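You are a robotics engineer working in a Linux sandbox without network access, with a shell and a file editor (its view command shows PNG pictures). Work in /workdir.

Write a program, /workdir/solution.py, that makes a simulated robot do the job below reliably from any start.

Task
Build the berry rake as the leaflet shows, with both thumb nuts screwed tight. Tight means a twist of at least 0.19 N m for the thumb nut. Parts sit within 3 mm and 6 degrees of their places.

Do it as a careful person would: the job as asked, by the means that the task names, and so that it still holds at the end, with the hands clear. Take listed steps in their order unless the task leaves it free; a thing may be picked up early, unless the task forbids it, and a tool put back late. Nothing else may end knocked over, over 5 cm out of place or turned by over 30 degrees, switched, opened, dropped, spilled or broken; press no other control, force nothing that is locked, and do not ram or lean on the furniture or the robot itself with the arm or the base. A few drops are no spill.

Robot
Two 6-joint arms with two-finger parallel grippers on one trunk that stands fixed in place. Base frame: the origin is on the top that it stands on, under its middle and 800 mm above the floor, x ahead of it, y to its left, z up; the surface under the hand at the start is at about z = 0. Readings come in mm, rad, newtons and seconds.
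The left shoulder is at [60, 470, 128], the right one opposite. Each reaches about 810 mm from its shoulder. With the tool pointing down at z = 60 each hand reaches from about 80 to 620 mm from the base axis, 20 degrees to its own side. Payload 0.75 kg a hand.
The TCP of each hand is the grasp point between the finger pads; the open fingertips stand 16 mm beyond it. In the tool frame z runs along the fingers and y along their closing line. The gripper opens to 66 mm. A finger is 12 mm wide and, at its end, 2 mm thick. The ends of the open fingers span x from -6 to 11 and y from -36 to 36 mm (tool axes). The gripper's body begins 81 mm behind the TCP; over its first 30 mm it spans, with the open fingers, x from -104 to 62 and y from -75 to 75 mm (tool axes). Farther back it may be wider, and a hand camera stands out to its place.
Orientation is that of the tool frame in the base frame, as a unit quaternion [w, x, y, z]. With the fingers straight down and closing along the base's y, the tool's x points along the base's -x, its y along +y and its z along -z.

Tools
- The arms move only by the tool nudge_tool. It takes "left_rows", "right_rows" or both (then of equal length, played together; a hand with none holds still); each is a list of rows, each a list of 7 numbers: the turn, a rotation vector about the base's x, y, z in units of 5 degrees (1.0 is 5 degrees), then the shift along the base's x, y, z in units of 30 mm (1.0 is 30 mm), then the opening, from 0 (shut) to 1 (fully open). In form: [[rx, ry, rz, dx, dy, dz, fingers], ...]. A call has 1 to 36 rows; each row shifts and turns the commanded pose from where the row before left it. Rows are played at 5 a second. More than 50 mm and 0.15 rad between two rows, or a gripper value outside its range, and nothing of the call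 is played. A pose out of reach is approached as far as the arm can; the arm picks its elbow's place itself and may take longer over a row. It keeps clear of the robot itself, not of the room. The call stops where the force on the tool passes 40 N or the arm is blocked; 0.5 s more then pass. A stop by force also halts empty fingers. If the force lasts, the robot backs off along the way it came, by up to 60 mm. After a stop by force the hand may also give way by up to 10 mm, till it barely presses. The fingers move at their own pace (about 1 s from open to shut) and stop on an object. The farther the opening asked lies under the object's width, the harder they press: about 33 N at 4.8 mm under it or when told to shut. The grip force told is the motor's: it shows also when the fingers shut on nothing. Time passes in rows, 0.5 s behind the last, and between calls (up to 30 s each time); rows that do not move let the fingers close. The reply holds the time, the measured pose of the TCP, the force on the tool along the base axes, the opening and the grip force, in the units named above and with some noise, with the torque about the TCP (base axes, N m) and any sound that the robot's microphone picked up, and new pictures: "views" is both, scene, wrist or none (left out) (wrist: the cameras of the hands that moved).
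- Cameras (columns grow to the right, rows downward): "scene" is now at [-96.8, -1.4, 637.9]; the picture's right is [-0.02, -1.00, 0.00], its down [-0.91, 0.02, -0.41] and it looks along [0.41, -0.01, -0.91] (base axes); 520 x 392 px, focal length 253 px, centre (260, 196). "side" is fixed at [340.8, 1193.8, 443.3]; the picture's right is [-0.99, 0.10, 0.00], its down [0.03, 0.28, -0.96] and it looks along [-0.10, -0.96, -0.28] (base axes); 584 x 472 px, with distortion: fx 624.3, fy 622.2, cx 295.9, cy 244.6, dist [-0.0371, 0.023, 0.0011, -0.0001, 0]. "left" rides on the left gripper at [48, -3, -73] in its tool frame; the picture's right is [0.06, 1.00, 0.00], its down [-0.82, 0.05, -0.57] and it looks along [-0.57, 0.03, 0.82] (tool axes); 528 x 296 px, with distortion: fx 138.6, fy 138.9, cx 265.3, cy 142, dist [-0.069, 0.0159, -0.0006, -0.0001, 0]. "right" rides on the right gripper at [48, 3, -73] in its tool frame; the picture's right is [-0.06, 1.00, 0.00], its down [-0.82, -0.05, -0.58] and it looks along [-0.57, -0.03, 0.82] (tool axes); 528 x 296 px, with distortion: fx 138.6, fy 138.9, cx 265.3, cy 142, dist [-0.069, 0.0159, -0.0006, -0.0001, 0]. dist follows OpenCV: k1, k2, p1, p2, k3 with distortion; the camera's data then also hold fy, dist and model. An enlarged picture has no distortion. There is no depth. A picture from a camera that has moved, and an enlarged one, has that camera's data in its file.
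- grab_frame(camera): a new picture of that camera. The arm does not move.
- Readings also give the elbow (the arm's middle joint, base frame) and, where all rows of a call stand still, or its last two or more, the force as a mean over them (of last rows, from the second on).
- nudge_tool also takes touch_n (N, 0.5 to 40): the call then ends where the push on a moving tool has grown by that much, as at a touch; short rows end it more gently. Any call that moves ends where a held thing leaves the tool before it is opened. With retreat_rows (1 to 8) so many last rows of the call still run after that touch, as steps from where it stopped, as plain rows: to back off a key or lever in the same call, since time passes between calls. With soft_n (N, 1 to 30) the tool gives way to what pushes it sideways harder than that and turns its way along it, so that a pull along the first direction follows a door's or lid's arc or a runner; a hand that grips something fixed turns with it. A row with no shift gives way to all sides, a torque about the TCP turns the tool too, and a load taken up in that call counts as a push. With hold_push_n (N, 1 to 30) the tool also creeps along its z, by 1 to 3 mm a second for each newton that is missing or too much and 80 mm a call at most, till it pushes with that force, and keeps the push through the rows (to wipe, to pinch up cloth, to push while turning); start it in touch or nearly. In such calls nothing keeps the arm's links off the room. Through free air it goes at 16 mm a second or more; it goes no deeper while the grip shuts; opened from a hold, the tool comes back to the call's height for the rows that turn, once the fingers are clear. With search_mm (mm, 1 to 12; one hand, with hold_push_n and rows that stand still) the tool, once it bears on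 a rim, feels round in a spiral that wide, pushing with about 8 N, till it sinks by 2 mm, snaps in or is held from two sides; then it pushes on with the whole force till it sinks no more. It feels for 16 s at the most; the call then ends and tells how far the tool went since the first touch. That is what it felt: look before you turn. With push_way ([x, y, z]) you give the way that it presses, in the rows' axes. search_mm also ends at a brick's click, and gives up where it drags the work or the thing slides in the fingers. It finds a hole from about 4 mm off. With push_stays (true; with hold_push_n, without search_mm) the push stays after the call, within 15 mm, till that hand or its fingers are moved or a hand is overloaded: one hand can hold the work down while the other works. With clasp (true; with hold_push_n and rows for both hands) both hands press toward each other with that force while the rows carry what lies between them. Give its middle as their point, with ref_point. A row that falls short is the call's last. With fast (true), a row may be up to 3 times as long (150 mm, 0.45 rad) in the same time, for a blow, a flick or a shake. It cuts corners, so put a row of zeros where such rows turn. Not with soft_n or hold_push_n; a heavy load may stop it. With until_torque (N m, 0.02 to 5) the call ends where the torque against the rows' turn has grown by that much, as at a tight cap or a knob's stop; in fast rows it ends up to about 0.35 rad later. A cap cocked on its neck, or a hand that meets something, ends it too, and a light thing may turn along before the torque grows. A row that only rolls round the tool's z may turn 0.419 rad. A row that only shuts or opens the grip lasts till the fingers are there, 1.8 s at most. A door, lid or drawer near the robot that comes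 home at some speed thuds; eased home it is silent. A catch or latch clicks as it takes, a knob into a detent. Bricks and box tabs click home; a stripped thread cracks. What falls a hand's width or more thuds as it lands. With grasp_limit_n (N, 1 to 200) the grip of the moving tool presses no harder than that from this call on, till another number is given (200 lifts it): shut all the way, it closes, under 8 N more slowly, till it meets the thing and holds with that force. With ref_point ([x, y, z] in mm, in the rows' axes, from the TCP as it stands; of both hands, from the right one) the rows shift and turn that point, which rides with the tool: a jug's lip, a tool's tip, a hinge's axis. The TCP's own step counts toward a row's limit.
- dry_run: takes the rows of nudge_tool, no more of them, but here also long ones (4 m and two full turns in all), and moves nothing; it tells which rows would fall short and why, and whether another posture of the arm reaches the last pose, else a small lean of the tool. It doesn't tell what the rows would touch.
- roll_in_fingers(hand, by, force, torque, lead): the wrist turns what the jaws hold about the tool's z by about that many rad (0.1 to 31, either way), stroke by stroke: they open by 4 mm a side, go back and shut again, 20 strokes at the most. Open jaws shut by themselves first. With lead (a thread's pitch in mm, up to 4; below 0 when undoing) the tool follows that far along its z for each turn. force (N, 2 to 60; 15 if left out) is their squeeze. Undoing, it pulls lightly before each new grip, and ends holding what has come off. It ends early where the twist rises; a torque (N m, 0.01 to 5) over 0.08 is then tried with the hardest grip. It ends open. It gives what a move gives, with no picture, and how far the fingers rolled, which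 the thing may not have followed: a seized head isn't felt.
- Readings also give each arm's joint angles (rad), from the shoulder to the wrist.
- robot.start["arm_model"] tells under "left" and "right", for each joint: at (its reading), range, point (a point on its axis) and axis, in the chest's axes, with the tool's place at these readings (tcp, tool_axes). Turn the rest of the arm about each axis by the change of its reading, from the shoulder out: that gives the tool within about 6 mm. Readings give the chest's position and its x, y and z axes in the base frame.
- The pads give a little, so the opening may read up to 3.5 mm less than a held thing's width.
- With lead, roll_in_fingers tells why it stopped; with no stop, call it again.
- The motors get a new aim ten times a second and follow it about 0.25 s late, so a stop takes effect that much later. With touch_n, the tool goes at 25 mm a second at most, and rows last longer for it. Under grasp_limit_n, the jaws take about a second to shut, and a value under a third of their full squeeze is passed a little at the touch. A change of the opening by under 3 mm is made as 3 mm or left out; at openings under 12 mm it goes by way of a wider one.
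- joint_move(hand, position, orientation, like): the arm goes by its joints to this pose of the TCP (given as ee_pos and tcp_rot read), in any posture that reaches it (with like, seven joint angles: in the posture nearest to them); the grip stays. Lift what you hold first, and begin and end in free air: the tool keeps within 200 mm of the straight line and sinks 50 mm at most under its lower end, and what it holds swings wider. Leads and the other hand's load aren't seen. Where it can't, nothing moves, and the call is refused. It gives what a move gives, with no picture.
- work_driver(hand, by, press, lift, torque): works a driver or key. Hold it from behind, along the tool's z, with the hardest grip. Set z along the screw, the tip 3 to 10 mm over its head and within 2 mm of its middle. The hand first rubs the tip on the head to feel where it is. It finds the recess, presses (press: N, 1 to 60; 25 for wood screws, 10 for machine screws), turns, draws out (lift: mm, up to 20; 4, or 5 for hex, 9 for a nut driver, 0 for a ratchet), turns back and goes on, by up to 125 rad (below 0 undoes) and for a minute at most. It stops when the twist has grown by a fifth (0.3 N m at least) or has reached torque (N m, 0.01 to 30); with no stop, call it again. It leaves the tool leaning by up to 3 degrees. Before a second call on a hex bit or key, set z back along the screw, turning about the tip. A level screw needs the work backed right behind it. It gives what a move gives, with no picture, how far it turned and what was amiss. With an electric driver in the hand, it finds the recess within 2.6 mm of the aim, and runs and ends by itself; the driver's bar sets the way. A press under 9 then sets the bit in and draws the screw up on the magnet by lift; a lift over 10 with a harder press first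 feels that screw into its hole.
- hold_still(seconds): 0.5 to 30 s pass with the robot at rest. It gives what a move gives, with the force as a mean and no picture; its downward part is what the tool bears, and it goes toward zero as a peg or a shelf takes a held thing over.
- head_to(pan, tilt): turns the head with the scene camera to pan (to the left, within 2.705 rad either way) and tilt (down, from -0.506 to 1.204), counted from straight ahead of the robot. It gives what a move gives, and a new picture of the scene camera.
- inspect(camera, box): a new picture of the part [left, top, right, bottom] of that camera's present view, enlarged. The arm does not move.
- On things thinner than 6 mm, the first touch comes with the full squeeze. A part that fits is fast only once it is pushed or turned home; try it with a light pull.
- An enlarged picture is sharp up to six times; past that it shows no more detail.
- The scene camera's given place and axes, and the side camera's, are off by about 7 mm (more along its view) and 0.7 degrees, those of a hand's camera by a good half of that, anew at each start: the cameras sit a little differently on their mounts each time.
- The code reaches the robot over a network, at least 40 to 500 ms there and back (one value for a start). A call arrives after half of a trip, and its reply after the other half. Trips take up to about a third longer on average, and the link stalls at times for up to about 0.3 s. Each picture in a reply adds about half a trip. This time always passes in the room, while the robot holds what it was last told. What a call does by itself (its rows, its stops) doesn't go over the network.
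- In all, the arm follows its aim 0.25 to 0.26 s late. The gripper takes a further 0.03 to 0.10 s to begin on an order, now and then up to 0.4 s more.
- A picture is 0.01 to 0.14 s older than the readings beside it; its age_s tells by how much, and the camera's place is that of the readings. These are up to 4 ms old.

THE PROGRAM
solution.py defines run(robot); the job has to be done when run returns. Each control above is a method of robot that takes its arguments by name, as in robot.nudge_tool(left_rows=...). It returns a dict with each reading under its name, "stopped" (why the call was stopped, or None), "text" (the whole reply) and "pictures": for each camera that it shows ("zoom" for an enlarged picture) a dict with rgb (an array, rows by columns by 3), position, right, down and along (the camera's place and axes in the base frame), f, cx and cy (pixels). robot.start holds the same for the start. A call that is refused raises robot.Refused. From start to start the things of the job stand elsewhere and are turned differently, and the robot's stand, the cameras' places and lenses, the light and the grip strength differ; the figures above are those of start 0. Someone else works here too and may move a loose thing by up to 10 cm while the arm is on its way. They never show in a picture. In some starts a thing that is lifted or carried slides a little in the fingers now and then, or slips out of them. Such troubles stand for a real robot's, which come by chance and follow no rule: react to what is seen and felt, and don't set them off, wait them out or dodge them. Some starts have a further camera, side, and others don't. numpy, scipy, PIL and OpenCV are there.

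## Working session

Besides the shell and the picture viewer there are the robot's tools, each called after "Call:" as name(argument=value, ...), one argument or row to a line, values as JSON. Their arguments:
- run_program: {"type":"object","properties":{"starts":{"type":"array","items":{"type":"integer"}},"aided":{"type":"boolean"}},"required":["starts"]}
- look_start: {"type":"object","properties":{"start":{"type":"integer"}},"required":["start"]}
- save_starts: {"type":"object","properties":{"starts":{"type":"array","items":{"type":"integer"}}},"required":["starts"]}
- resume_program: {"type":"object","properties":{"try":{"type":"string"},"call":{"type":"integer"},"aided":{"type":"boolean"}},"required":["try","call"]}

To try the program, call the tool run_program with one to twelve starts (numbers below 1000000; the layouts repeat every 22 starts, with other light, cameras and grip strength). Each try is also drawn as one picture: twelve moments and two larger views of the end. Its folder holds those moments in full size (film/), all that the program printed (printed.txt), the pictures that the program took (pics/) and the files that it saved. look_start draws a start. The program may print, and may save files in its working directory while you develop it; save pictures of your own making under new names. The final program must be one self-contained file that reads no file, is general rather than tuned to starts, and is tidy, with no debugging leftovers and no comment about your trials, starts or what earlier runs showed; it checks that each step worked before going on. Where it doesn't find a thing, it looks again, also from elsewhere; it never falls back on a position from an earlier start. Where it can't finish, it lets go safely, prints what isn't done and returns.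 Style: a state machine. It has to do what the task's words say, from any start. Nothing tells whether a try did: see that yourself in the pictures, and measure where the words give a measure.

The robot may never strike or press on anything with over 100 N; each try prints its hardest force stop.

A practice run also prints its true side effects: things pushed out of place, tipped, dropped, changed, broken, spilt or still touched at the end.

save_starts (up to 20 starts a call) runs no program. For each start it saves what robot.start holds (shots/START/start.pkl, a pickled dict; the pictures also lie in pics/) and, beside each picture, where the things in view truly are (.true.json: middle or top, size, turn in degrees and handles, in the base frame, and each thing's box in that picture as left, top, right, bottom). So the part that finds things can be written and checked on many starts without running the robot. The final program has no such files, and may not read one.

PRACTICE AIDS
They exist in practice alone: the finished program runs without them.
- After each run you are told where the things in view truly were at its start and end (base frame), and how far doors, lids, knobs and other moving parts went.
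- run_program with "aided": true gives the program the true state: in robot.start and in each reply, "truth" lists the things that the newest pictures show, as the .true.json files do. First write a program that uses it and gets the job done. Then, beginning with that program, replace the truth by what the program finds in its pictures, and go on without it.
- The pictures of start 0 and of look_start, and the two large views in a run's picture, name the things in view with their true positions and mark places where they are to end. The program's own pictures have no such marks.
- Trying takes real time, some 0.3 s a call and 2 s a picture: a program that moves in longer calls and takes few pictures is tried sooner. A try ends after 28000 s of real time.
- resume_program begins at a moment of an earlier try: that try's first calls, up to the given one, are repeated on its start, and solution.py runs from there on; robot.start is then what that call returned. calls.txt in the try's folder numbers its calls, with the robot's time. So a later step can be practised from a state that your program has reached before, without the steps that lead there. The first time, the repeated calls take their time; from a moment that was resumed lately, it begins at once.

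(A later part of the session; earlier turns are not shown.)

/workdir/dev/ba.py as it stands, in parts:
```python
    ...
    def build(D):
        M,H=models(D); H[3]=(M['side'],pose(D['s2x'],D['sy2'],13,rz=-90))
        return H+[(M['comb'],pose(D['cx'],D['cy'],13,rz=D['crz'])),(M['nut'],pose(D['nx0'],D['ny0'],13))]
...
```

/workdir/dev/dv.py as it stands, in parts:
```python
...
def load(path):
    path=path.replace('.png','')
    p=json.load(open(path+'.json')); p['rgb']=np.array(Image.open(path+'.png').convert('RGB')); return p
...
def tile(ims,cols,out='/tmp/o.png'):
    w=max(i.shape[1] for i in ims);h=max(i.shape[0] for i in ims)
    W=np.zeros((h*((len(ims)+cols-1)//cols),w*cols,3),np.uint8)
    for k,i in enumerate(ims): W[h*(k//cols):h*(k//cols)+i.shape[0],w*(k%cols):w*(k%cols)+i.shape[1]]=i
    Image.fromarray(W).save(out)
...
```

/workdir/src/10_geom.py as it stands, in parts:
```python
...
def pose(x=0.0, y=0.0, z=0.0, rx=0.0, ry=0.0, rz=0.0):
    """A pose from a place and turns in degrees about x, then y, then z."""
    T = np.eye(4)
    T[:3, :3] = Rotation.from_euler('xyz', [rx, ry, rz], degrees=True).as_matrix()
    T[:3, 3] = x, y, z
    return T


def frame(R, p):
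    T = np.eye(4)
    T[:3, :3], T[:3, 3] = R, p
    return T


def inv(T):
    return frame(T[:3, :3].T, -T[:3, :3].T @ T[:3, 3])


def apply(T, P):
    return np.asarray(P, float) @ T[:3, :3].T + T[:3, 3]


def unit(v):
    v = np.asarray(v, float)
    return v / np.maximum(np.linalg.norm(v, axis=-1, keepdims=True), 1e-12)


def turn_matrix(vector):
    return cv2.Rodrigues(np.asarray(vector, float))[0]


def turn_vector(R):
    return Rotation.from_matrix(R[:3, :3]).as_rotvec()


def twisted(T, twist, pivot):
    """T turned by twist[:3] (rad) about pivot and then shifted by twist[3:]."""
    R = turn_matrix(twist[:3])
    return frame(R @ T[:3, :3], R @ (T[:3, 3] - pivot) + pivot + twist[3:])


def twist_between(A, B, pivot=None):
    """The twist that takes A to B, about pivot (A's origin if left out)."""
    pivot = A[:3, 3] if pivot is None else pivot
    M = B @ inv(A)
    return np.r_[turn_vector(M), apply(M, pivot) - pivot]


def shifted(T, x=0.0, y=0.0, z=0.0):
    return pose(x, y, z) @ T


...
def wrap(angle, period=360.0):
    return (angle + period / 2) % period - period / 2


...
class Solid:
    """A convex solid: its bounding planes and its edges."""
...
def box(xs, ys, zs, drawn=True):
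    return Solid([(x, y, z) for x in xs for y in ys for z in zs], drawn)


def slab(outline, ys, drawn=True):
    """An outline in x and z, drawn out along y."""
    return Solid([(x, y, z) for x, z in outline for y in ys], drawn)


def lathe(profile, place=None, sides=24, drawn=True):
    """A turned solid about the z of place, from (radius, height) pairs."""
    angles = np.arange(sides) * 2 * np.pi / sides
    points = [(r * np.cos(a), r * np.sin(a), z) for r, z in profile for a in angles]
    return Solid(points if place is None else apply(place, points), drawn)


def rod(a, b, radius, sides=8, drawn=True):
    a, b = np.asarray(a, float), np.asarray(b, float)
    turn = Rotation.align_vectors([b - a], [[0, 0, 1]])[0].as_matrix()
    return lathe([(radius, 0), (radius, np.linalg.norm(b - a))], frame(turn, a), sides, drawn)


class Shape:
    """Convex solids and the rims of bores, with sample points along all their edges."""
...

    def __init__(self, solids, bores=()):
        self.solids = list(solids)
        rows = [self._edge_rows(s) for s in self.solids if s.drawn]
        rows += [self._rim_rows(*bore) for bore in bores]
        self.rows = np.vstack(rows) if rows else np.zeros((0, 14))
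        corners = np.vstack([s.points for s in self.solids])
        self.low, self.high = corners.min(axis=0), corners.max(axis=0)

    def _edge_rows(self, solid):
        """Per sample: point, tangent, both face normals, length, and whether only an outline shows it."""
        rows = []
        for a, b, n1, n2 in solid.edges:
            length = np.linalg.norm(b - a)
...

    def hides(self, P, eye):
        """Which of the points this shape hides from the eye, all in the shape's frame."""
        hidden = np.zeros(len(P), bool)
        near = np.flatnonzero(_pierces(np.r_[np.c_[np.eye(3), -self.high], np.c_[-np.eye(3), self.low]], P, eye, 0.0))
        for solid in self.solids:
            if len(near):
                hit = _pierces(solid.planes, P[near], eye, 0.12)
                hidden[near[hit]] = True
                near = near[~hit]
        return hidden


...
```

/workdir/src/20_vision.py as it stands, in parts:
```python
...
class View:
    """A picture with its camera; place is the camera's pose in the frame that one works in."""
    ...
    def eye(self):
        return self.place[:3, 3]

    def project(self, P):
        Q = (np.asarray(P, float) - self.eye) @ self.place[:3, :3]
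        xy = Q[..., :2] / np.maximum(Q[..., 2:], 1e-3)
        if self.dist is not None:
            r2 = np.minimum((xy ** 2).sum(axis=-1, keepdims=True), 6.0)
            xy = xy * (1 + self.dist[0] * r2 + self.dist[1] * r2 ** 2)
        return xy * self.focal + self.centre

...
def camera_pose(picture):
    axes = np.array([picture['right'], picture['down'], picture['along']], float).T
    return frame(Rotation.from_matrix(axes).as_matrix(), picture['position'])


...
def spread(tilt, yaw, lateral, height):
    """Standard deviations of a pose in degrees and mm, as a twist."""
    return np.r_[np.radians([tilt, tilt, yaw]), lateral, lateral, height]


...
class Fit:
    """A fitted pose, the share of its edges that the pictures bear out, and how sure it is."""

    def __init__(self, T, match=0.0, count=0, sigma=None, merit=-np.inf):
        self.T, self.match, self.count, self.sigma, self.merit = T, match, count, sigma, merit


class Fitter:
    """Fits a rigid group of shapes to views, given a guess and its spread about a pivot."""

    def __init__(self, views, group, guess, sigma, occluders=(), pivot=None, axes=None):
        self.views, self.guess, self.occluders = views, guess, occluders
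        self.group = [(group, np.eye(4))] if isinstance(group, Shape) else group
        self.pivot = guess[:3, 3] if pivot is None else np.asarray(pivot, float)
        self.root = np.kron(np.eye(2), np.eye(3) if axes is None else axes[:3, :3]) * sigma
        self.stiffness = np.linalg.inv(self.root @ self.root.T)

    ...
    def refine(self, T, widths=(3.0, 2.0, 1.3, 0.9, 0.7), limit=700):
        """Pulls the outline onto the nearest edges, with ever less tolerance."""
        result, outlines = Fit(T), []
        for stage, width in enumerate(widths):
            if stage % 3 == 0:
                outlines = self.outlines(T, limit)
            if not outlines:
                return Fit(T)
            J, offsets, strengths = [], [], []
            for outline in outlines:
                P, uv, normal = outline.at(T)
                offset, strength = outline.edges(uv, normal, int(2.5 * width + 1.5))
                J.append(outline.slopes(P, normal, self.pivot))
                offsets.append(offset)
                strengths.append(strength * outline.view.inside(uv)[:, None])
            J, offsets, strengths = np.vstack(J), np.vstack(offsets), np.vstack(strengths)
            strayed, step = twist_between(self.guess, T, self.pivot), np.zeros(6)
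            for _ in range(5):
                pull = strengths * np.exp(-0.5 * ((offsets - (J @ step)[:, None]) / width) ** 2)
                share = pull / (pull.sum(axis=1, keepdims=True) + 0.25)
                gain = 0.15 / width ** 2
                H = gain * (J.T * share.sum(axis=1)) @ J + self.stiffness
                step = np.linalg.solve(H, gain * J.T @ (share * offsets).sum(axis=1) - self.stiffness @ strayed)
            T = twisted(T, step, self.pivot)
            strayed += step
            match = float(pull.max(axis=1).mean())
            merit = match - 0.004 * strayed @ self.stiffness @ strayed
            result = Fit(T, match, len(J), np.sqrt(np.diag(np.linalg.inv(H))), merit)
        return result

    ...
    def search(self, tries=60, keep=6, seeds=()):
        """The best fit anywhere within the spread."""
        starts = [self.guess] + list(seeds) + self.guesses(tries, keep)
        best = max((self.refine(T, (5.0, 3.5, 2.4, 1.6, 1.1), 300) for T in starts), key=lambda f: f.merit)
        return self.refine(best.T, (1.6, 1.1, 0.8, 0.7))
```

View /tmp/o.png

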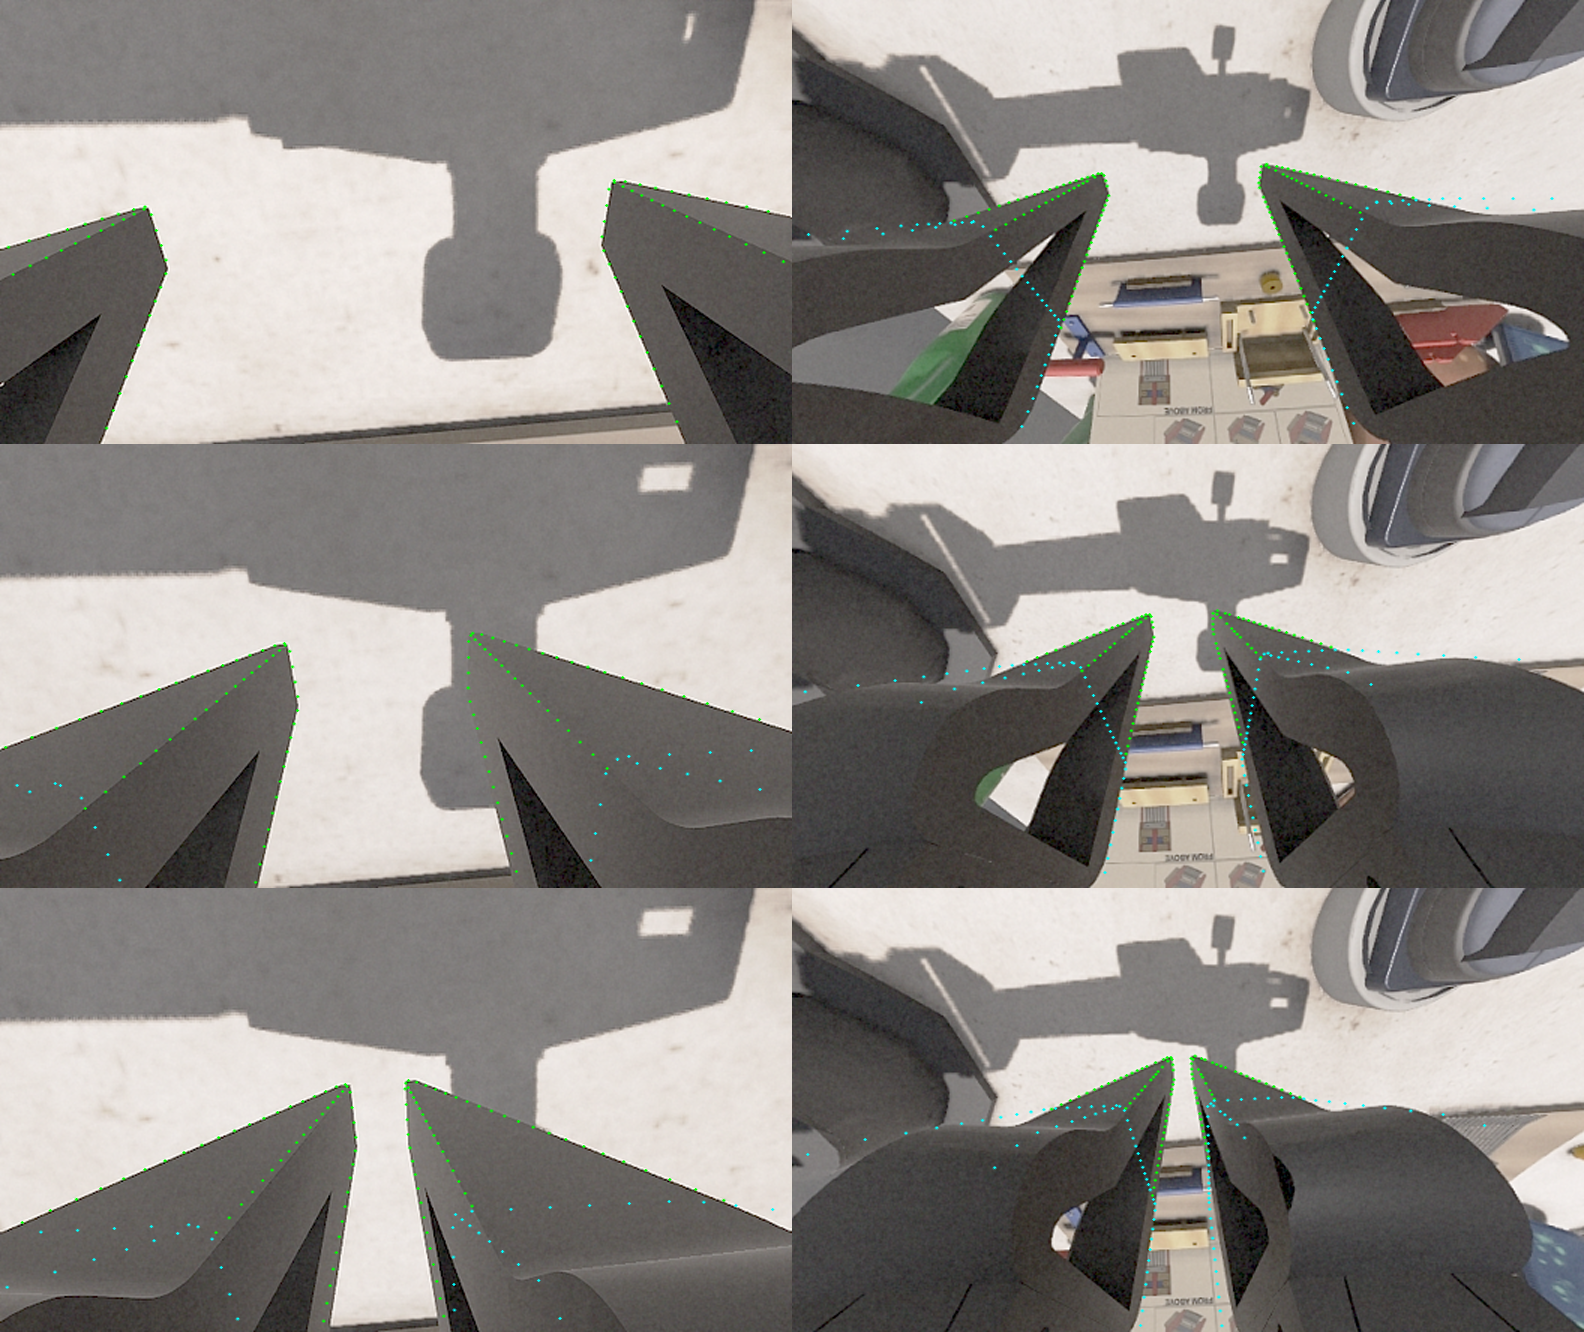

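```bash
cd /workdir; cat > /tmp/t8.py <<'E'
exec(open('/workdir/dev/dv.py').read())
log=pickle.load(open('/workdir/runs/004_start0/log.pkl','rb'))
def toolof(r,h): 
    q=r[h+'_tcp_rot']; return frame(Rotation.from_quat(q[1:]+q[:1]).as_matrix(),r[h+'_ee_pos'])
ims=[]
for e in (log[5],log[7]):
    v=View(e[2]); t=toolof(e[1],'right'); print(e[1]['right_opening'],v.focal, np.linalg.norm(t[:3,3]-v.eye)/v.focal[0]/2.4)
    im=(255*(v.rgb/255)**0.55).astype(np.uint8)[:400,:400]; ims.append(cv2.resize(im,None,fx=2.4,fy=2.4,interpolation=cv2.INTER_CUBIC))
tile(ims,2)
E
python3 /tmp/t8.py
```

```text
33.0 [2491.4 2491.4] 0.22578883548977294
33.0 [2491.4 2491.4] 0.2252319436350823
```

View /tmp/o.png

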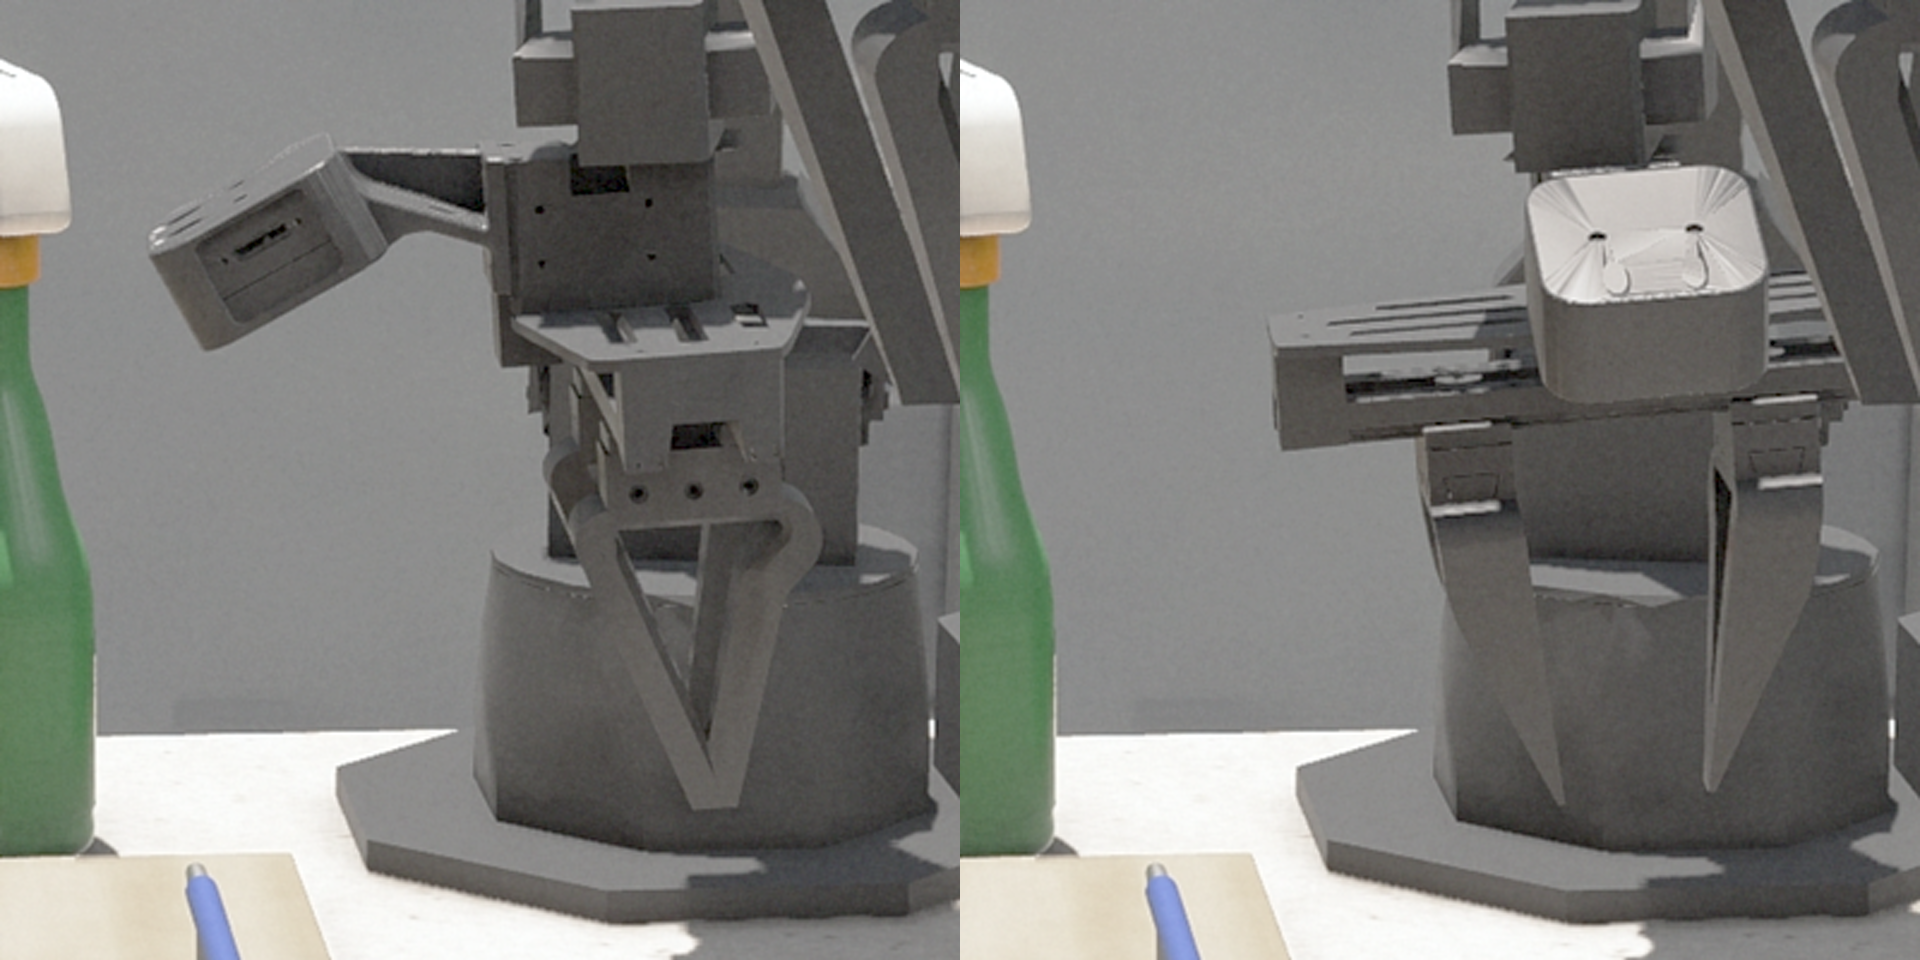

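```bash
cd /workdir; python3 - <<'E'
s=open('src/10_geom.py').read()
s=s.replace('''    def __init__(self, solids, bores=()):
        self.solids = list(solids)
''','''    def __init__(self, solids, bores=(), rough=None):
        self.solids = list(solids)
        self.rough = rough or self.solids
''')
s=s.replace('''        self.low, self.high = corners.min(axis=0), corners.max(axis=0)
''','''        self.low, self.high = corners.min(axis=0), corners.max(axis=0)
        self.middle = (self.low + self.high) / 2
        self.corners = np.array([(x, y, z) for x in (0, 1) for y in (0, 1) for z in (0, 1)]) * (self.high - self.low) + self.low
        cloud = np.vstack([corners, self.rows[:, :3]])
        self.cloud = cloud[np.unique(np.round(cloud / 7), axis=0, return_index=True)[1]]
''')
s=s.replace('''    def hides(self, P, eye):''','''    def distance(self, P, far=40.0):
        """About how far the nearest of the points lies from the shape; below zero inside it."""
        P = P[((P > self.low - far) & (P < self.high + far)).all(axis=1)]
        if not len(P):
            return far
        return min(far, *((P @ s.planes[:, :3].T + s.planes[:, 3]).max(axis=1).min() for s in self.rough))

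    def hides(self, P, eye):''')
open('src/10_geom.py','w').write(s)
s=open('src/20_vision.py').read()
s=s.replace('''    def __init__(self, T, match=0.0, count=0, sigma=None, merit=-np.inf):
        self.T, self.match, self.count, self.sigma, self.merit = T, match, count, sigma, merit
''','''    def __init__(self, T, match=0.0, count=0, evidence=None, merit=-np.inf):
        self.T, self.match, self.count, self.evidence, self.merit = T, match, count, evidence, merit

    def good(self, match=0.4, count=40):
        return self.match >= match and self.count >= count
''')
s=s.replace("Fit(T, match, len(J), np.sqrt(np.diag(np.linalg.inv(H))), merit)","Fit(T, match, len(J), H - self.stiffness, merit)")
s=s.replace('''        self.root = np.kron(np.eye(2), np.eye(3) if axes is None else axes[:3, :3]) * sigma
''','''        self.root = np.diag(sigma) if np.ndim(sigma) == 1 else np.linalg.cholesky(sigma)
        if axes is not None:
            self.root = np.kron(np.eye(2), axes[:3, :3]) @ self.root
''')
s=s.replace("given a guess and its spread about a pivot","given a guess and its spread or covariance about a pivot")
open('src/20_vision.py','w').write(s)
E
cat > src/25_parts.py <<'E'


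# ---------------------------------------------------------------- the kit (mm)
# Every part has its z up and its x toward the rake's back, as it sits in the finished rake.

def _body():
    solids = [box((-57.5, 57.5), (-76, 76), (0, 10)),
              box((49.3, 57.5), (-60.5, 60.5), (10, 65.8)),
              box((30.5, 49.3), (-60.5, 60.5), (58.8, 65.8))]
    for k in (1, -1):
        solids += [box((-57.5, 48), (55.1 * k, 61.05 * k), (10, 20)),
                   box((-57.5, 48), (69.95 * k, 76 * k), (10, 20)),
                   box((-57.5, -43), (61.05 * k, 69.95 * k), (10, 20)),
                   box((38, 48), (61.05 * k, 69.95 * k), (10, 20)),
                   lathe([(3, 10), (3, 97), (2, 98)], pose(14.5, 50 * k)),
                   lathe([(3, 10), (3, 26.5), (1.8, 28)], pose(-43.5, 35 * k))]
    return Shape(solids)


def _comb():
    bar = box((-10.9, 10.9), (-52.7, 52.7), (0, 14))
    tines = []
    for y in np.arange(-7, 8) * 6.96:
        tines += [rod((-10.9, y, 4), (-66.3, y, 4), 1.0, 12), rod((-66.3, y, 4), (-80.8, y, 10.3), 1.0, 12)]
    rough = [bar, box((-66, -11), (-50, 50), (3, 5)), slab([(-66, 3), (-66, 5), (-81, 11.3), (-81, 9.3)], (-50, 50))]
    return Shape([bar] + tines, [((0, y, 14), 3.75, 1) for y in (35, -35)], rough)


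def _side():
    ys = (-3.95, 3.95)
    return Shape([slab([(-89.9, 10.2), (-89.9, 20), (-10.2, 56), (5.4, 56), (7.6, 53.8), (7.6, 10.2)], ys),
                  box((7.6, 14.4), ys, (10.2, 47)),
                  slab([(14.4, 10.2), (14.4, 53.8), (16.6, 56), (89.9, 56), (89.9, 10.2)], ys),
                  box((-10, 70), ys, (0, 10.2))])


def _gate():
    return Shape([lathe([(2.75, -69.3), (2.75, 69.3)], pose(rx=90)),
                  lathe([(4.25, -52), (4.25, 52)], pose(rx=90)),
                  box((-1.25, 1.25), (-52, 52), (-30, -2))])


def _handle():
    return Shape([box((-12.9, 12.9), (-62, 62), (0, 6)),
                  lathe([(8, 6), (8, 47)]),
                  lathe([(8, -45), (11, -42), (11, 42), (8, 45)], pose(z=47, ry=90))],
                 [((0, y, 6), 4.0, 1) for y in (50, -50)])


def _board():
    solids = [box((-112.5, 112.5), (-350, 350), (0, 13))]
    for k in (1, -1):
        solids += [box((x + 4.8 * k, x + 11.5 * k), (170.2, 249.8), (13, 29)) for x in (30, 85)]
        solids.append(box((-75 + 1.8 * k, -75 + 8.6 * k), (-190, -110), (13, 24)))
    return Shape(solids)


BODY, COMB, SIDE, GATE, HANDLE, BOARD = _body(), _comb(), _side(), _gate(), _handle(), _board()
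TOP = Shape([box((-29, 29), (-72, 72), (0, 10))], [((15, y, 10), 3.75, 1) for y in (50, -50)])
NUT = Shape([lathe([(12.85, 5), (12.85, 16)]), lathe([(6.8, 0), (6.8, 5)])], [((0, 0, 16), 3.2, 1), ((0, 0, 0), 3.2, -1)])
BOARD_TOP = 13.0

# Where the board's holders present their parts, in the board's frame.
BODY_HOME = pose(32.5, 0, 13)
SIDE_HOMES = (pose(30, 240, 13, rz=-90), pose(85, 240, 13, rz=-90))
GATE_HOME = pose(-75, -150, 43)
TOP_HOME = pose(65, -172, 23)
HANDLE_HOME = pose(48, -300, 13, rz=90)

# Where the leaflet puts the parts, in the body's frame.
COMB_SEAT = pose(-43.5, 0, 10)
SIDE_SEATS = {'right': pose(-32.5, -65.5, 10), 'left': pose(-32.5, 65.5, 10)}
GATE_SEAT = pose(-21.5, 0, 59.75)
TOP_SEAT = pose(-0.5, 0, 66)
HANDLE_SEAT = pose(14.5, 0, 76)
NUT_SEATS = {'right': pose(14.5, -50, 82), 'left': pose(14.5, 50, 82)}
STUD_TOP = 98.0


# ---------------------------------------------------------------- the gripper, in the tool frame

def _finger(k, margin=0.0):
    """One finger with its tip at y = 0, as the hand's camera sees it."""
    def level(z, xs, ys):
        return [(x + dx, k * (y + dy), z) for x, dx in zip(xs, (-margin, margin)) for y, dy in zip(ys, (-margin, margin))]
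    wedge = level(16 + margin, (-2.5, 7.5), (0, 1.1)) + level(-34, (-24.5, 15.6), (7.3, 30.2))
    root = level(-34, (-18, 20), (4, 19)) + level(-52, (-25, 30), (6, 26)) + level(-75, (-28, 32), (6, 30))
    return Shape([Solid(wedge), Solid(root, drawn=False)])


def _lattice(xs, ys, zs, step=13.0):
    axes = [np.linspace(a, b, int(np.ceil(abs(b - a) / step)) + 1) for a, b in (xs, ys, zs)]
    return np.stack(np.meshgrid(*axes), axis=-1).reshape(-1, 3)


FINGERS = {k: _finger(k) for k in (1, -1)}
FINGER_MASKS = {k: _finger(k, 0.7) for k in (1, -1)}
TIP_X, TIP_Z = 2.5, 16.0
FINGER_CLOUD = np.vstack([_lattice((TIP_X - half, TIP_X + half), (0.1 * h, min(1 + 0.47 * h, 26)), (TIP_Z - h,) * 2, 6.0)
                          for h in (0, 3, 7, 12, 18, 24, 30, 37, 45, 55, 65, 78, 90) for half in [min(5 + 0.345 * h, 28)]])
PALM_CLOUD = np.vstack([_lattice((-20, 25), (-75, 75), (-81, -108), 16), _lattice((30, 62), (-12, 12), (-62, -100)),
                        _lattice((-112, -56), (-24, 24), (-92, -140), 25), _lattice((-30, 30), (-30, 30), (-120, -220), 35)])


def gripper_cloud(opening):
    finger = FINGER_CLOUD + (0, opening / 2, 0)
    return np.vstack([finger, finger * (1, -1, 1), PALM_CLOUD])


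def grasp(x, y, z, yaw, lean=0.0):
    """The tool's pose with its fingertips at a point, pointing down and leaning about its closing line.

    With yaw 0 the fingers close along y and the hand's camera is on the -x side;
    a lean above 0 moves the wrist to the camera's side.
    """
    return pose(x, y, z, rz=yaw) @ pose(ry=180 - lean) @ pose(-TIP_X, 0, -TIP_Z)
E
cat > src/40_arm.py <<'E'


# ---------------------------------------------------------------- the arms

class Setback(Exception):
    """A step didn't work; the state machine decides what to try next."""


class Link:
    """The robot with its newest readings."""

    def __init__(self, robot):
        self.robot, self.readings = robot, robot.start

    def call(self, tool, **arguments):
        reply = getattr(self.robot, tool)(**arguments)
        if 'left_ee_pos' in reply:
            self.readings = reply
        return reply

    def enlarge(self, camera, whole, points, most=6.0):
        """An enlarged picture that holds the points; whole is a View with that camera's lens and place."""
        size = np.array([whole.width, whole.height], float)
        uv = np.clip(whole.project(points), 0, size)
        half = size / 2 * np.clip((np.ptp(uv, axis=0) / size).max(), 1 / most, 1)
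        middle = np.clip((uv.min(axis=0) + uv.max(axis=0)) / 2, half, size - half)
        return self.call('inspect', camera=camera, box=np.r_[middle - half, middle + half].round(1).tolist())['pictures']['zoom']


class Arm:
    """One arm. Its poses are true ones: the readings with a calibration learnt from its camera."""
    FULL_OPENING = 66.0
    LONGEST_REACH = 594.0
    # Calibration: joint zeros, sag of three joints, shift of the foot, twist of the camera's mount.
    DOUBT = np.r_[np.radians([1.0, 1.5, 1.5, 2.5, 2.5, 3.0, 0.3, 0.3, 0.3]), 9, 9, 1.5, np.radians([0.5] * 3), 3, 3, 7]
    SCATTER = np.radians([0.06, 0.07, 0.07, 0.08, 0.08, 0.1])

    def __init__(self, link, name):
        self.link, self.name = link, name
        start = link.robot.start
        model = start['arm_model'][name]
        chest = frame(np.array(start['chest axes']).T, start['chest position'])
        self.used = [j for j, axis in enumerate(model['axis']) if np.linalg.norm(axis) > 0.5]
        self.axes = unit(np.array(model['axis'])[self.used] @ chest[:3, :3].T)
        self.points = apply(chest, np.array(model['point'])[self.used])
        self.zero = np.array(model['at'])[self.used]
        self.range = np.array(model['range'])[self.used]
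        self.end = chest @ frame(Rotation.from_matrix(np.array(model['tool_axes']).T).as_matrix(), model['tcp'])
        self.shoulder = self.points[1]
        self.side = np.sign(self.shoulder[1])
        self.lens = start['pictures'][name]
        self.given_mount = inv(self.end) @ camera_pose(self.lens)
        self.error, self.covariance = np.zeros(len(self.DOUBT)), np.diag(self.DOUBT ** 2)
        self.sightings = []
        self.slack = np.zeros(6)
        self.order = start[name + '_opening']
        self.held, self.in_hand = None, None
        self.read()

    # ---- kinematics

    def chain(self, q):
        """The tool's pose, the Jacobian and the joints' places at these angles."""
        T, axes, points = np.eye(4), [], []
        for axis, point, angle in zip(self.axes, self.points, q - self.zero):
            axes.append(T[:3, :3] @ axis)
            points.append(apply(T, point))
            R = turn_matrix(axis * angle)
            T = T @ frame(R, point - R @ point)
        T, axes, points = T @ self.end, np.array(axes), np.array(points)
        return T, np.r_[axes.T, np.cross(axes, T[:3, 3] - points).T], points

    def true_tool(self, q, error=None):
        error = self.error if error is None else error
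        J = self.chain(q)[1]
        sag = np.zeros(6)
        sag[[1, 2, 4]] = error[6:9] * J[5, [1, 2, 4]] / (500, 300, 200)
        return shifted(self.chain(q + error[:6] + sag)[0], *error[9:12])

    def mount(self, error=None):
        error = self.error if error is None else error
        return self.given_mount @ twisted(np.eye(4), error[12:], np.zeros(3))

    def solve(self, T, margin=0.0):
        """The joint angles for a true pose of the tool, or None where it is out of reach."""
        wrist = apply(T, (0, 0, -200)) - self.error[9:12] - self.shoulder
        if not 150 < np.linalg.norm(wrist) < self.LONGEST_REACH - margin or np.hypot(*wrist[:2]) < 70:
            return None
        q = np.array([np.arctan2(-self.side * wrist[1], wrist[0]), 0.1, 1.6, 0.0, 1.3, 0.0])
        q[5] = wrap(q[5] + turn_vector(T @ inv(self.chain(q)[0])) @ self.chain(q)[1][:3, 5], 2 * np.pi)
        for _ in range(30):
            miss = twist_between(self.true_tool(q), T)
            if np.abs(miss[:3]).max() < 2e-4 and np.abs(miss[3:]).max() < 0.03:
                q[5] = wrap(q[5], 2 * np.pi)
                within = (q > self.range[:, 0] + 0.06).all() and (q < self.range[:, 1] - 0.06).all()
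                return q if within and q[4] > 0.25 else None
            step = np.linalg.lstsq(self.chain(q)[1], miss, rcond=None)[0]
            q = q + step * min(1.0, 0.4 / np.abs(step).max())
        return None

    # ---- readings and pictures

    def read(self, given=None):
        """Takes over the newest readings; the tool's pose as read sharpens the rounded joint angles."""
        readings = self.link.readings
        weight = 1 / np.array([3e-4] * 3 + [0.1] * 3)
        if given is None:
            w, x, y, z = readings[self.name + '_tcp_rot']
            given = frame(Rotation.from_quat([x, y, z, w]).as_matrix(), readings[self.name + '_ee_pos'])
            weight[:3] /= 2.5
        q = np.array(readings[self.name + '_joint angles'])[self.used]
        T, J, _ = self.chain(q)
        A = np.r_[J * weight[:, None], np.eye(6) / 5e-4]
        self.q = q + np.linalg.lstsq(A, np.r_[twist_between(T, given) * weight, np.zeros(6)], rcond=None)[0]
        self.tool = self.true_tool(self.q)
        self.opening = readings[self.name + '_opening']
        self.force = np.array(readings[self.name + '_wrist_force'])

    def view(self, points=None, most=6.0):
        """A picture of these points, or else of all that lies ahead of the fingers."""
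        if points is None:
            points = apply(self.tool @ self.mount(), [(x, y, 100) for x in (-95, 95) for y in (-85, 15)])
        picture = self.link.enlarge(self.name, View(self.lens, self.tool @ self.mount()), points, most)
        self.read(camera_pose(picture) @ inv(self.given_mount))
        return View(picture, self.tool @ self.mount())

    def finger_masks(self):
        return [(shape, self.tool @ pose(y=k * self.opening / 2)) for k, shape in FINGER_MASKS.items()]

    # ---- calibration

    def _camera(self, q, error):
        """The camera's pose at these joint angles; with none, its pose in the tool frame."""
        return self.mount(error) if q is None else self.true_tool(q, error) @ self.mount(error)

    def _camera_slopes(self, q, pivot):
        here = self._camera(q, self.error)
        return np.array([twist_between(here, self._camera(q, self.error + step), pivot) / step.sum()
                         for step in np.diag(self.DOUBT * 1e-3)]).T

    def doubt(self):
        """The covariance of the camera's pose now, about the TCP."""
        G = self._camera_slopes(self.q, self.tool[:3, 3])
        return G @ self.covariance @ G.T + np.diag(spread(0.25, 0.25, 0.6, 0.6) ** 2)

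    def learn(self, q, camera, pivot, evidence):
        """Adds a measured pose of the camera and fits the calibration to all such poses anew."""
        noise = np.linalg.inv(evidence + np.diag(spread(20, 20, 50, 50) ** -2)) + np.diag(spread(0.12, 0.12, 0.3, 0.3) ** 2)
        self.sightings.append([q, camera, pivot, np.linalg.inv(noise), None])
        for again in range(2):
            H, b = np.diag(self.DOUBT ** -2), -self.error / self.DOUBT ** 2
            for sighting in self.sightings:
                q, camera, pivot, weight, G = sighting
                if G is None or len(self.sightings) < 5:
                    G = sighting[4] = self._camera_slopes(q, pivot)
                miss = twist_between(self._camera(q, self.error), camera, pivot)
                if again:
                    weight = weight / (1 + miss @ weight @ miss / 25)
                H, b = H + G.T @ weight @ G, b + G.T @ weight @ miss
            self.covariance = np.linalg.inv(H)
            self.error = self.error + self.covariance @ b
        self.tool = self.true_tool(self.q)

    def sight_fingers(self):
        """Measures where the camera sits against the open fingertips."""
        tips = [(x, y, z) for x, z in ((14, 24), (-8, -8)) for y in (-50, 50)]
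        view = self.view(apply(self.tool, tips))
        view.place = self.mount()
        fingers = [(shape, pose(y=k * self.opening / 2)) for k, shape in FINGERS.items()]
        pivot = np.array([0, 0, TIP_Z])
        G = self._camera_slopes(None, pivot)
        fit = Fitter([view], fingers, np.eye(4), G @ self.covariance @ G.T, pivot=pivot).search(30)
        if fit.good(0.45, 30):
            self.learn(None, inv(fit.T) @ view.place, pivot, fit.evidence)
        return fit.good(0.45, 30)

    # ---- moving

    def _play(self):
        """Half the band within which friction holds each joint against its motor."""
        reach = abs(self.chain(self.q)[1][5, 1])
        return np.radians([0.28, 0.08 + 0.0012 * reach, 0.33, 0.1, 0.16, 0.26])

    def send(self, poses, rest=1, **options):
        """Plays the steps between these poses, as the motors count them; returns the last reply."""
        fingers = float(np.clip(self.order / self.FULL_OPENING, 0, 1))
        rows = [twist_between(a, b) for a, b in zip(poses, poses[1:])] + [np.zeros(6)] * rest
        rows = [np.r_[np.degrees(row[:3]) / 5, row[3:] / 30, fingers].round(5).tolist() for row in rows]
        for first in range(0, len(rows), 36):
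            reply = self.link.call('nudge_tool', **{self.name + '_rows': rows[first:first + 36]}, **options)
            if reply['stopped']:
                break
        self.read()
        return reply

    def drive(self, path, chosen=None, eagerness=0.8, **options):
        """Follows a list of joint angles; each joint's aim leads it by what friction holds back."""
        before, play = self.q, self._play()
        start = command = before + self.slack * play
        poses, last, slack = [self.chain(start)[0]], before, self.slack
        for q in path:
            moving = np.abs(q - last) > np.radians(0.05) if chosen is None else chosen
            going = np.sign(q - last)
            lead = np.where(going * slack > eagerness, slack, eagerness * going)
            slack = np.where(moving, lead, slack if chosen is None else 0.6 * slack)
            command, last = q + slack * play, q
            poses.append(self.chain(command)[0])
        reply = self.send(poses, **options)
        went = self.q - before
        self.slack = np.clip((command - self.q) / play, -1, 1)
        self.slack = np.where((np.abs(went) > np.radians(0.12)) & (went * slack > 0), np.sign(went), self.slack)
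        if reply['stopped']:
            self.slack = np.zeros(6)
        return reply

    def line(self, A, B, pace=25.0):
        """Joint angles that take the TCP straight from A to B, or None."""
        qa = self.q if A is None else self.solve(A)
        A = self.tool if A is None else A
        qb = self.solve(B)
        if qa is None or qb is None:
            return None
        count = int(np.ceil(max(np.linalg.norm(B[:3, 3] - A[:3, 3]) / pace, np.abs(qb - qa).max() * 200 / pace,
                                np.linalg.norm(turn_vector(B @ inv(A))) * 220 / pace, 0.5)))
        path = []
        for share in np.arange(1, count) / count:
            q = qa + share * (qb - qa)
            aim = frame(self.true_tool(q)[:3, :3], A[:3, 3] + share * (B[:3, 3] - A[:3, 3]))
            for _ in range(4):
                step = np.linalg.lstsq(self.chain(q)[1], twist_between(self.true_tool(q), aim), rcond=None)[0]
                q = q + step * min(1.0, 0.3 / max(np.abs(step).max(), 1e-9))
            path.append(q)
        return path + [qb]

    def move(self, goal, pace=20.0, **options):
        path = self.line(None, goal, pace)
        if path is None:
            raise Setback('out of reach')
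        return self.drive(path, **options)

    def trim(self, goal, points, height=0.5, big=True, **options):
        """One small step toward the goal that counts the points' sideways miss most.

        Only those joints move whose scatter is worth it. Returns False where none is.
        """
        J = self.chain(self.q)[1]
        levers = apply(self.tool, points) - self.tool[:3, 3]
        rows = [np.c_[np.cross(lever, np.eye(3)), np.eye(3)] * np.array([[1], [1], [height]]) for lever in levers]
        A = np.vstack([np.vstack(rows) / np.sqrt(len(rows)), np.c_[np.diag([28, 28, 15]), np.zeros((3, 3))]])
        miss, AJ = A @ twist_between(self.tool, goal), A @ J
        scatter = (np.linalg.norm(AJ, axis=0) * self.SCATTER) ** 2
        best = (miss @ miss, np.zeros(6, bool), np.zeros(6))
        for code in range(1, 64):
            chosen = (code >> np.arange(6)) & 1 > 0
            if big or not chosen[:3].any():
                step = np.zeros(6)
                step[chosen] = np.linalg.lstsq(AJ[:, chosen], miss, rcond=None)[0]
                cost = ((AJ @ step - miss) ** 2).sum() + 0.5 * scatter[chosen].sum()
                if cost < best[0]:
                    best = (cost, chosen, step)
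        if best[1].any():
            self.drive([self.q + best[2]], best[1], 0.7, **options)
        return bool(best[1].any())

    def miss(self, goal, points):
        """The points' largest sideways miss, their mean miss in height and the tool's turn off the goal."""
        gaps = apply(goal, points) - apply(self.tool, points)
        return np.hypot(gaps[:, 0], gaps[:, 1]).max(), gaps[:, 2].mean(), np.degrees(np.linalg.norm(turn_vector(goal @ inv(self.tool))))

    def settle(self, goal, points=((TIP_X, 0, TIP_Z),), within=0.5, height=1.0, tries=12):
        """Brings points of the tool frame to their places, against the joints' friction."""
        if np.linalg.norm(goal[:3, 3] - self.tool[:3, 3]) > 6 or self.miss(goal, points)[2] > 3:
            self.move(goal, 10.0)
        for _ in range(tries):
            sideways, up, turn = self.miss(goal, points)
            if sideways < within and abs(up) < height and turn < 1.0:
                return True
            if not self.trim(goal, points, min(1.0, within / height)):
                break
        return False

    def grip(self, opening, **options):
        """Sets the fingers and waits for them; returns the opening reached."""
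        self.order = float(np.clip(opening, 0, self.FULL_OPENING))
        self.send([], rest=3, **options)
        return self.opening
E
cat > dev/e5.py <<'E'
import pickle
def run(robot):
    link=Link(robot); arms=[Arm(link,n) for n in('right','left')]
    for a in arms:
        up=shifted(a.tool,z=max(0,265-a.tool[2,3]))
        if a.solve(up) is not None: a.move(up,40)
        a.move(grasp(150,370*a.side,250,0),40)
    r=link.call('head_to',pan=0.0,tilt=1.0); whole=View(r['pictures']['scene'])
    pics=[r['pictures']['scene']]
    yb=[t for t in r['truth'] if 'parts board' in t['name']][0]['centre'][1] if isinstance(r['truth'],list) else [t for t in r['truth']['things'] if 'parts board' in t['name']][0]['centre'][1]
    pics.append(link.enlarge('scene',whole,apply(pose(298,yb),[(x,y,z) for x in(-150,120) for y in(-380,60) for z in(0,60)])))
    pics.append(link.enlarge('scene',whole,apply(pose(298,yb),[(x,y,z) for x in(-230,120) for y in(-20,480) for z in(0,40)])))
    ts=r['truth'] if isinstance(r['truth'],list) else r['truth']['things']
    for t in ts:
        if t['name'] in('thumb nut','steel comb'): pics.append(link.enlarge('scene',whole,[t['centre']]))
    pickle.dump((pics,ts),open('survey.pkl','wb'))
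    B=pose(298,yb)
    H=[(BOARD,B),(BODY,B@BODY_HOME),(GATE,B@GATE_HOME),(TOP,B@TOP_HOME),(HANDLE,B@HANDLE_HOME)]+[(SIDE,B@h) for h in SIDE_HOMES]
    a=arms[0]
    print('fingers',a.sight_fingers(),a.error[12:].round(3))
    for p in [(300,yb-20,150,0,0),(330,yb-40,150,90,0),(340,yb-230,130,90,0),(300,yb-130,140,180,0),(250,yb-40,140,0,25),(330,yb-30,140,-70,0)]:
        a.move(grasp(*p),30,rest=2)
        v=a.view(); D=a.doubt(); piv=a.tool[:3,3]
        f=Fitter([v],H,np.eye(4),D,a.finger_masks(),pivot=piv).search()
        t=twist_between(np.eye(4),f.T,piv)
        print(p,round(f.match,2),f.count,np.degrees(t[:3]).round(2),t[3:].round(2),'sd',np.degrees(np.sqrt(np.diag(D))[:3]).round(2),np.sqrt(np.diag(D))[3:].round(1))
        a.learn(a.q,inv(f.T)@v.place,piv,f.evidence)
    e=a.error; print(np.degrees(e[:9]).round(2),e[9:12].round(1),np.degrees(e[12:15]).round(2),e[15:].round(1))
    for q,c,p,w,G in a.sightings:
        t=twist_between(a._camera(q,a.error),c,p); print('  res',np.degrees(t[:3]).round(2),t[3:].round(2))
    pts=[(0,35,20),(0,-35,20)]
    for p in [(300,yb,150,90,0),(300,yb,143,90,0),(301,yb+1,140,90,0),(250,yb-120,140,0,0),(250,yb-120,135,0,0)]:
        g=grasp(*p); c0=link.readings['clock']
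        if np.linalg.norm(g[:3,3]-a.tool[:3,3])>6: a.move(g)
        out=[]
        for i in range(8):
            out.append('%.2f/%.1f/%.1f'%a.miss(g,pts))
            if not a.trim(g,pts): break
        print(p,' '.join(out))
E
cat > build.sh <<'E'
#!/bin/bash
# usage: build.sh [extra dev files]
cd /workdir; cat src/*.py "$@" > solution.py; python3 -c "import ast;ast.parse(open('solution.py').read())"
E
chmod +x build.sh; ./build.sh dev/e5.py; cat > /tmp/t9.py <<'E'
exec(open('/workdir/dev/dv.py').read()); exec(open('/workdir/src/40_arm.py').read())
class R: start=pickle.load(open('/workdir/shots/0/start.pkl','rb'))
l=Link(R)
for n in('left','right'):
    a=Arm(l,n); print(a.q,a.tool[:3,3])
    for yaw in (0,90,180,-90,-150):
        t=time.time(); print(yaw,a.solve(grasp(300,150*a.side,50,yaw,10)),time.time()-t)
    t=time.time(); print(len(a.line(None,grasp(150,370*a.side,250,0))),time.time()-t)
E
python3 /tmp/t9.py
```

```text
[0.88 0.13 1.38 0.   1.65 0.87] [311.62 166.74 233.33]
0 [ 1.    0.2   1.88 -0.18  0.97  1.09] 0.003509998321533203
90 [ 0.98  0.34  1.67 -0.1   1.28  2.58] 0.00509190559387207
180 [ 0.86  0.32  1.7   0.14  1.24 -2.33] 0.0034461021423339844
-90 [ 0.87  0.18  1.91  0.14  0.92 -0.78] 0.0024573802947998047
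-150 [ 0.84  0.28  1.77  0.19  1.14 -1.86] 0.0023043155670166016
11 0.03370213508605957
[0.92 0.35 1.08 0.   1.74 0.91] [ 333.24 -110.78  232.41]
0 [ 1.    0.2   1.88 -0.18  0.97  1.09] 0.0022499561309814453
90 [ 0.87  0.18  1.91  0.14  0.92 -0.78] 0.0021626949310302734
180 [ 0.86  0.32  1.7   0.14  1.24 -2.33] 0.002140522003173828
-90 [ 0.98  0.34  1.67 -0.1   1.28  2.58] 0.0020592212677001953
-150 [ 0.9   0.35  1.65  0.07  1.3  -2.79] 0.002130746841430664
13 0.041176795959472656
```

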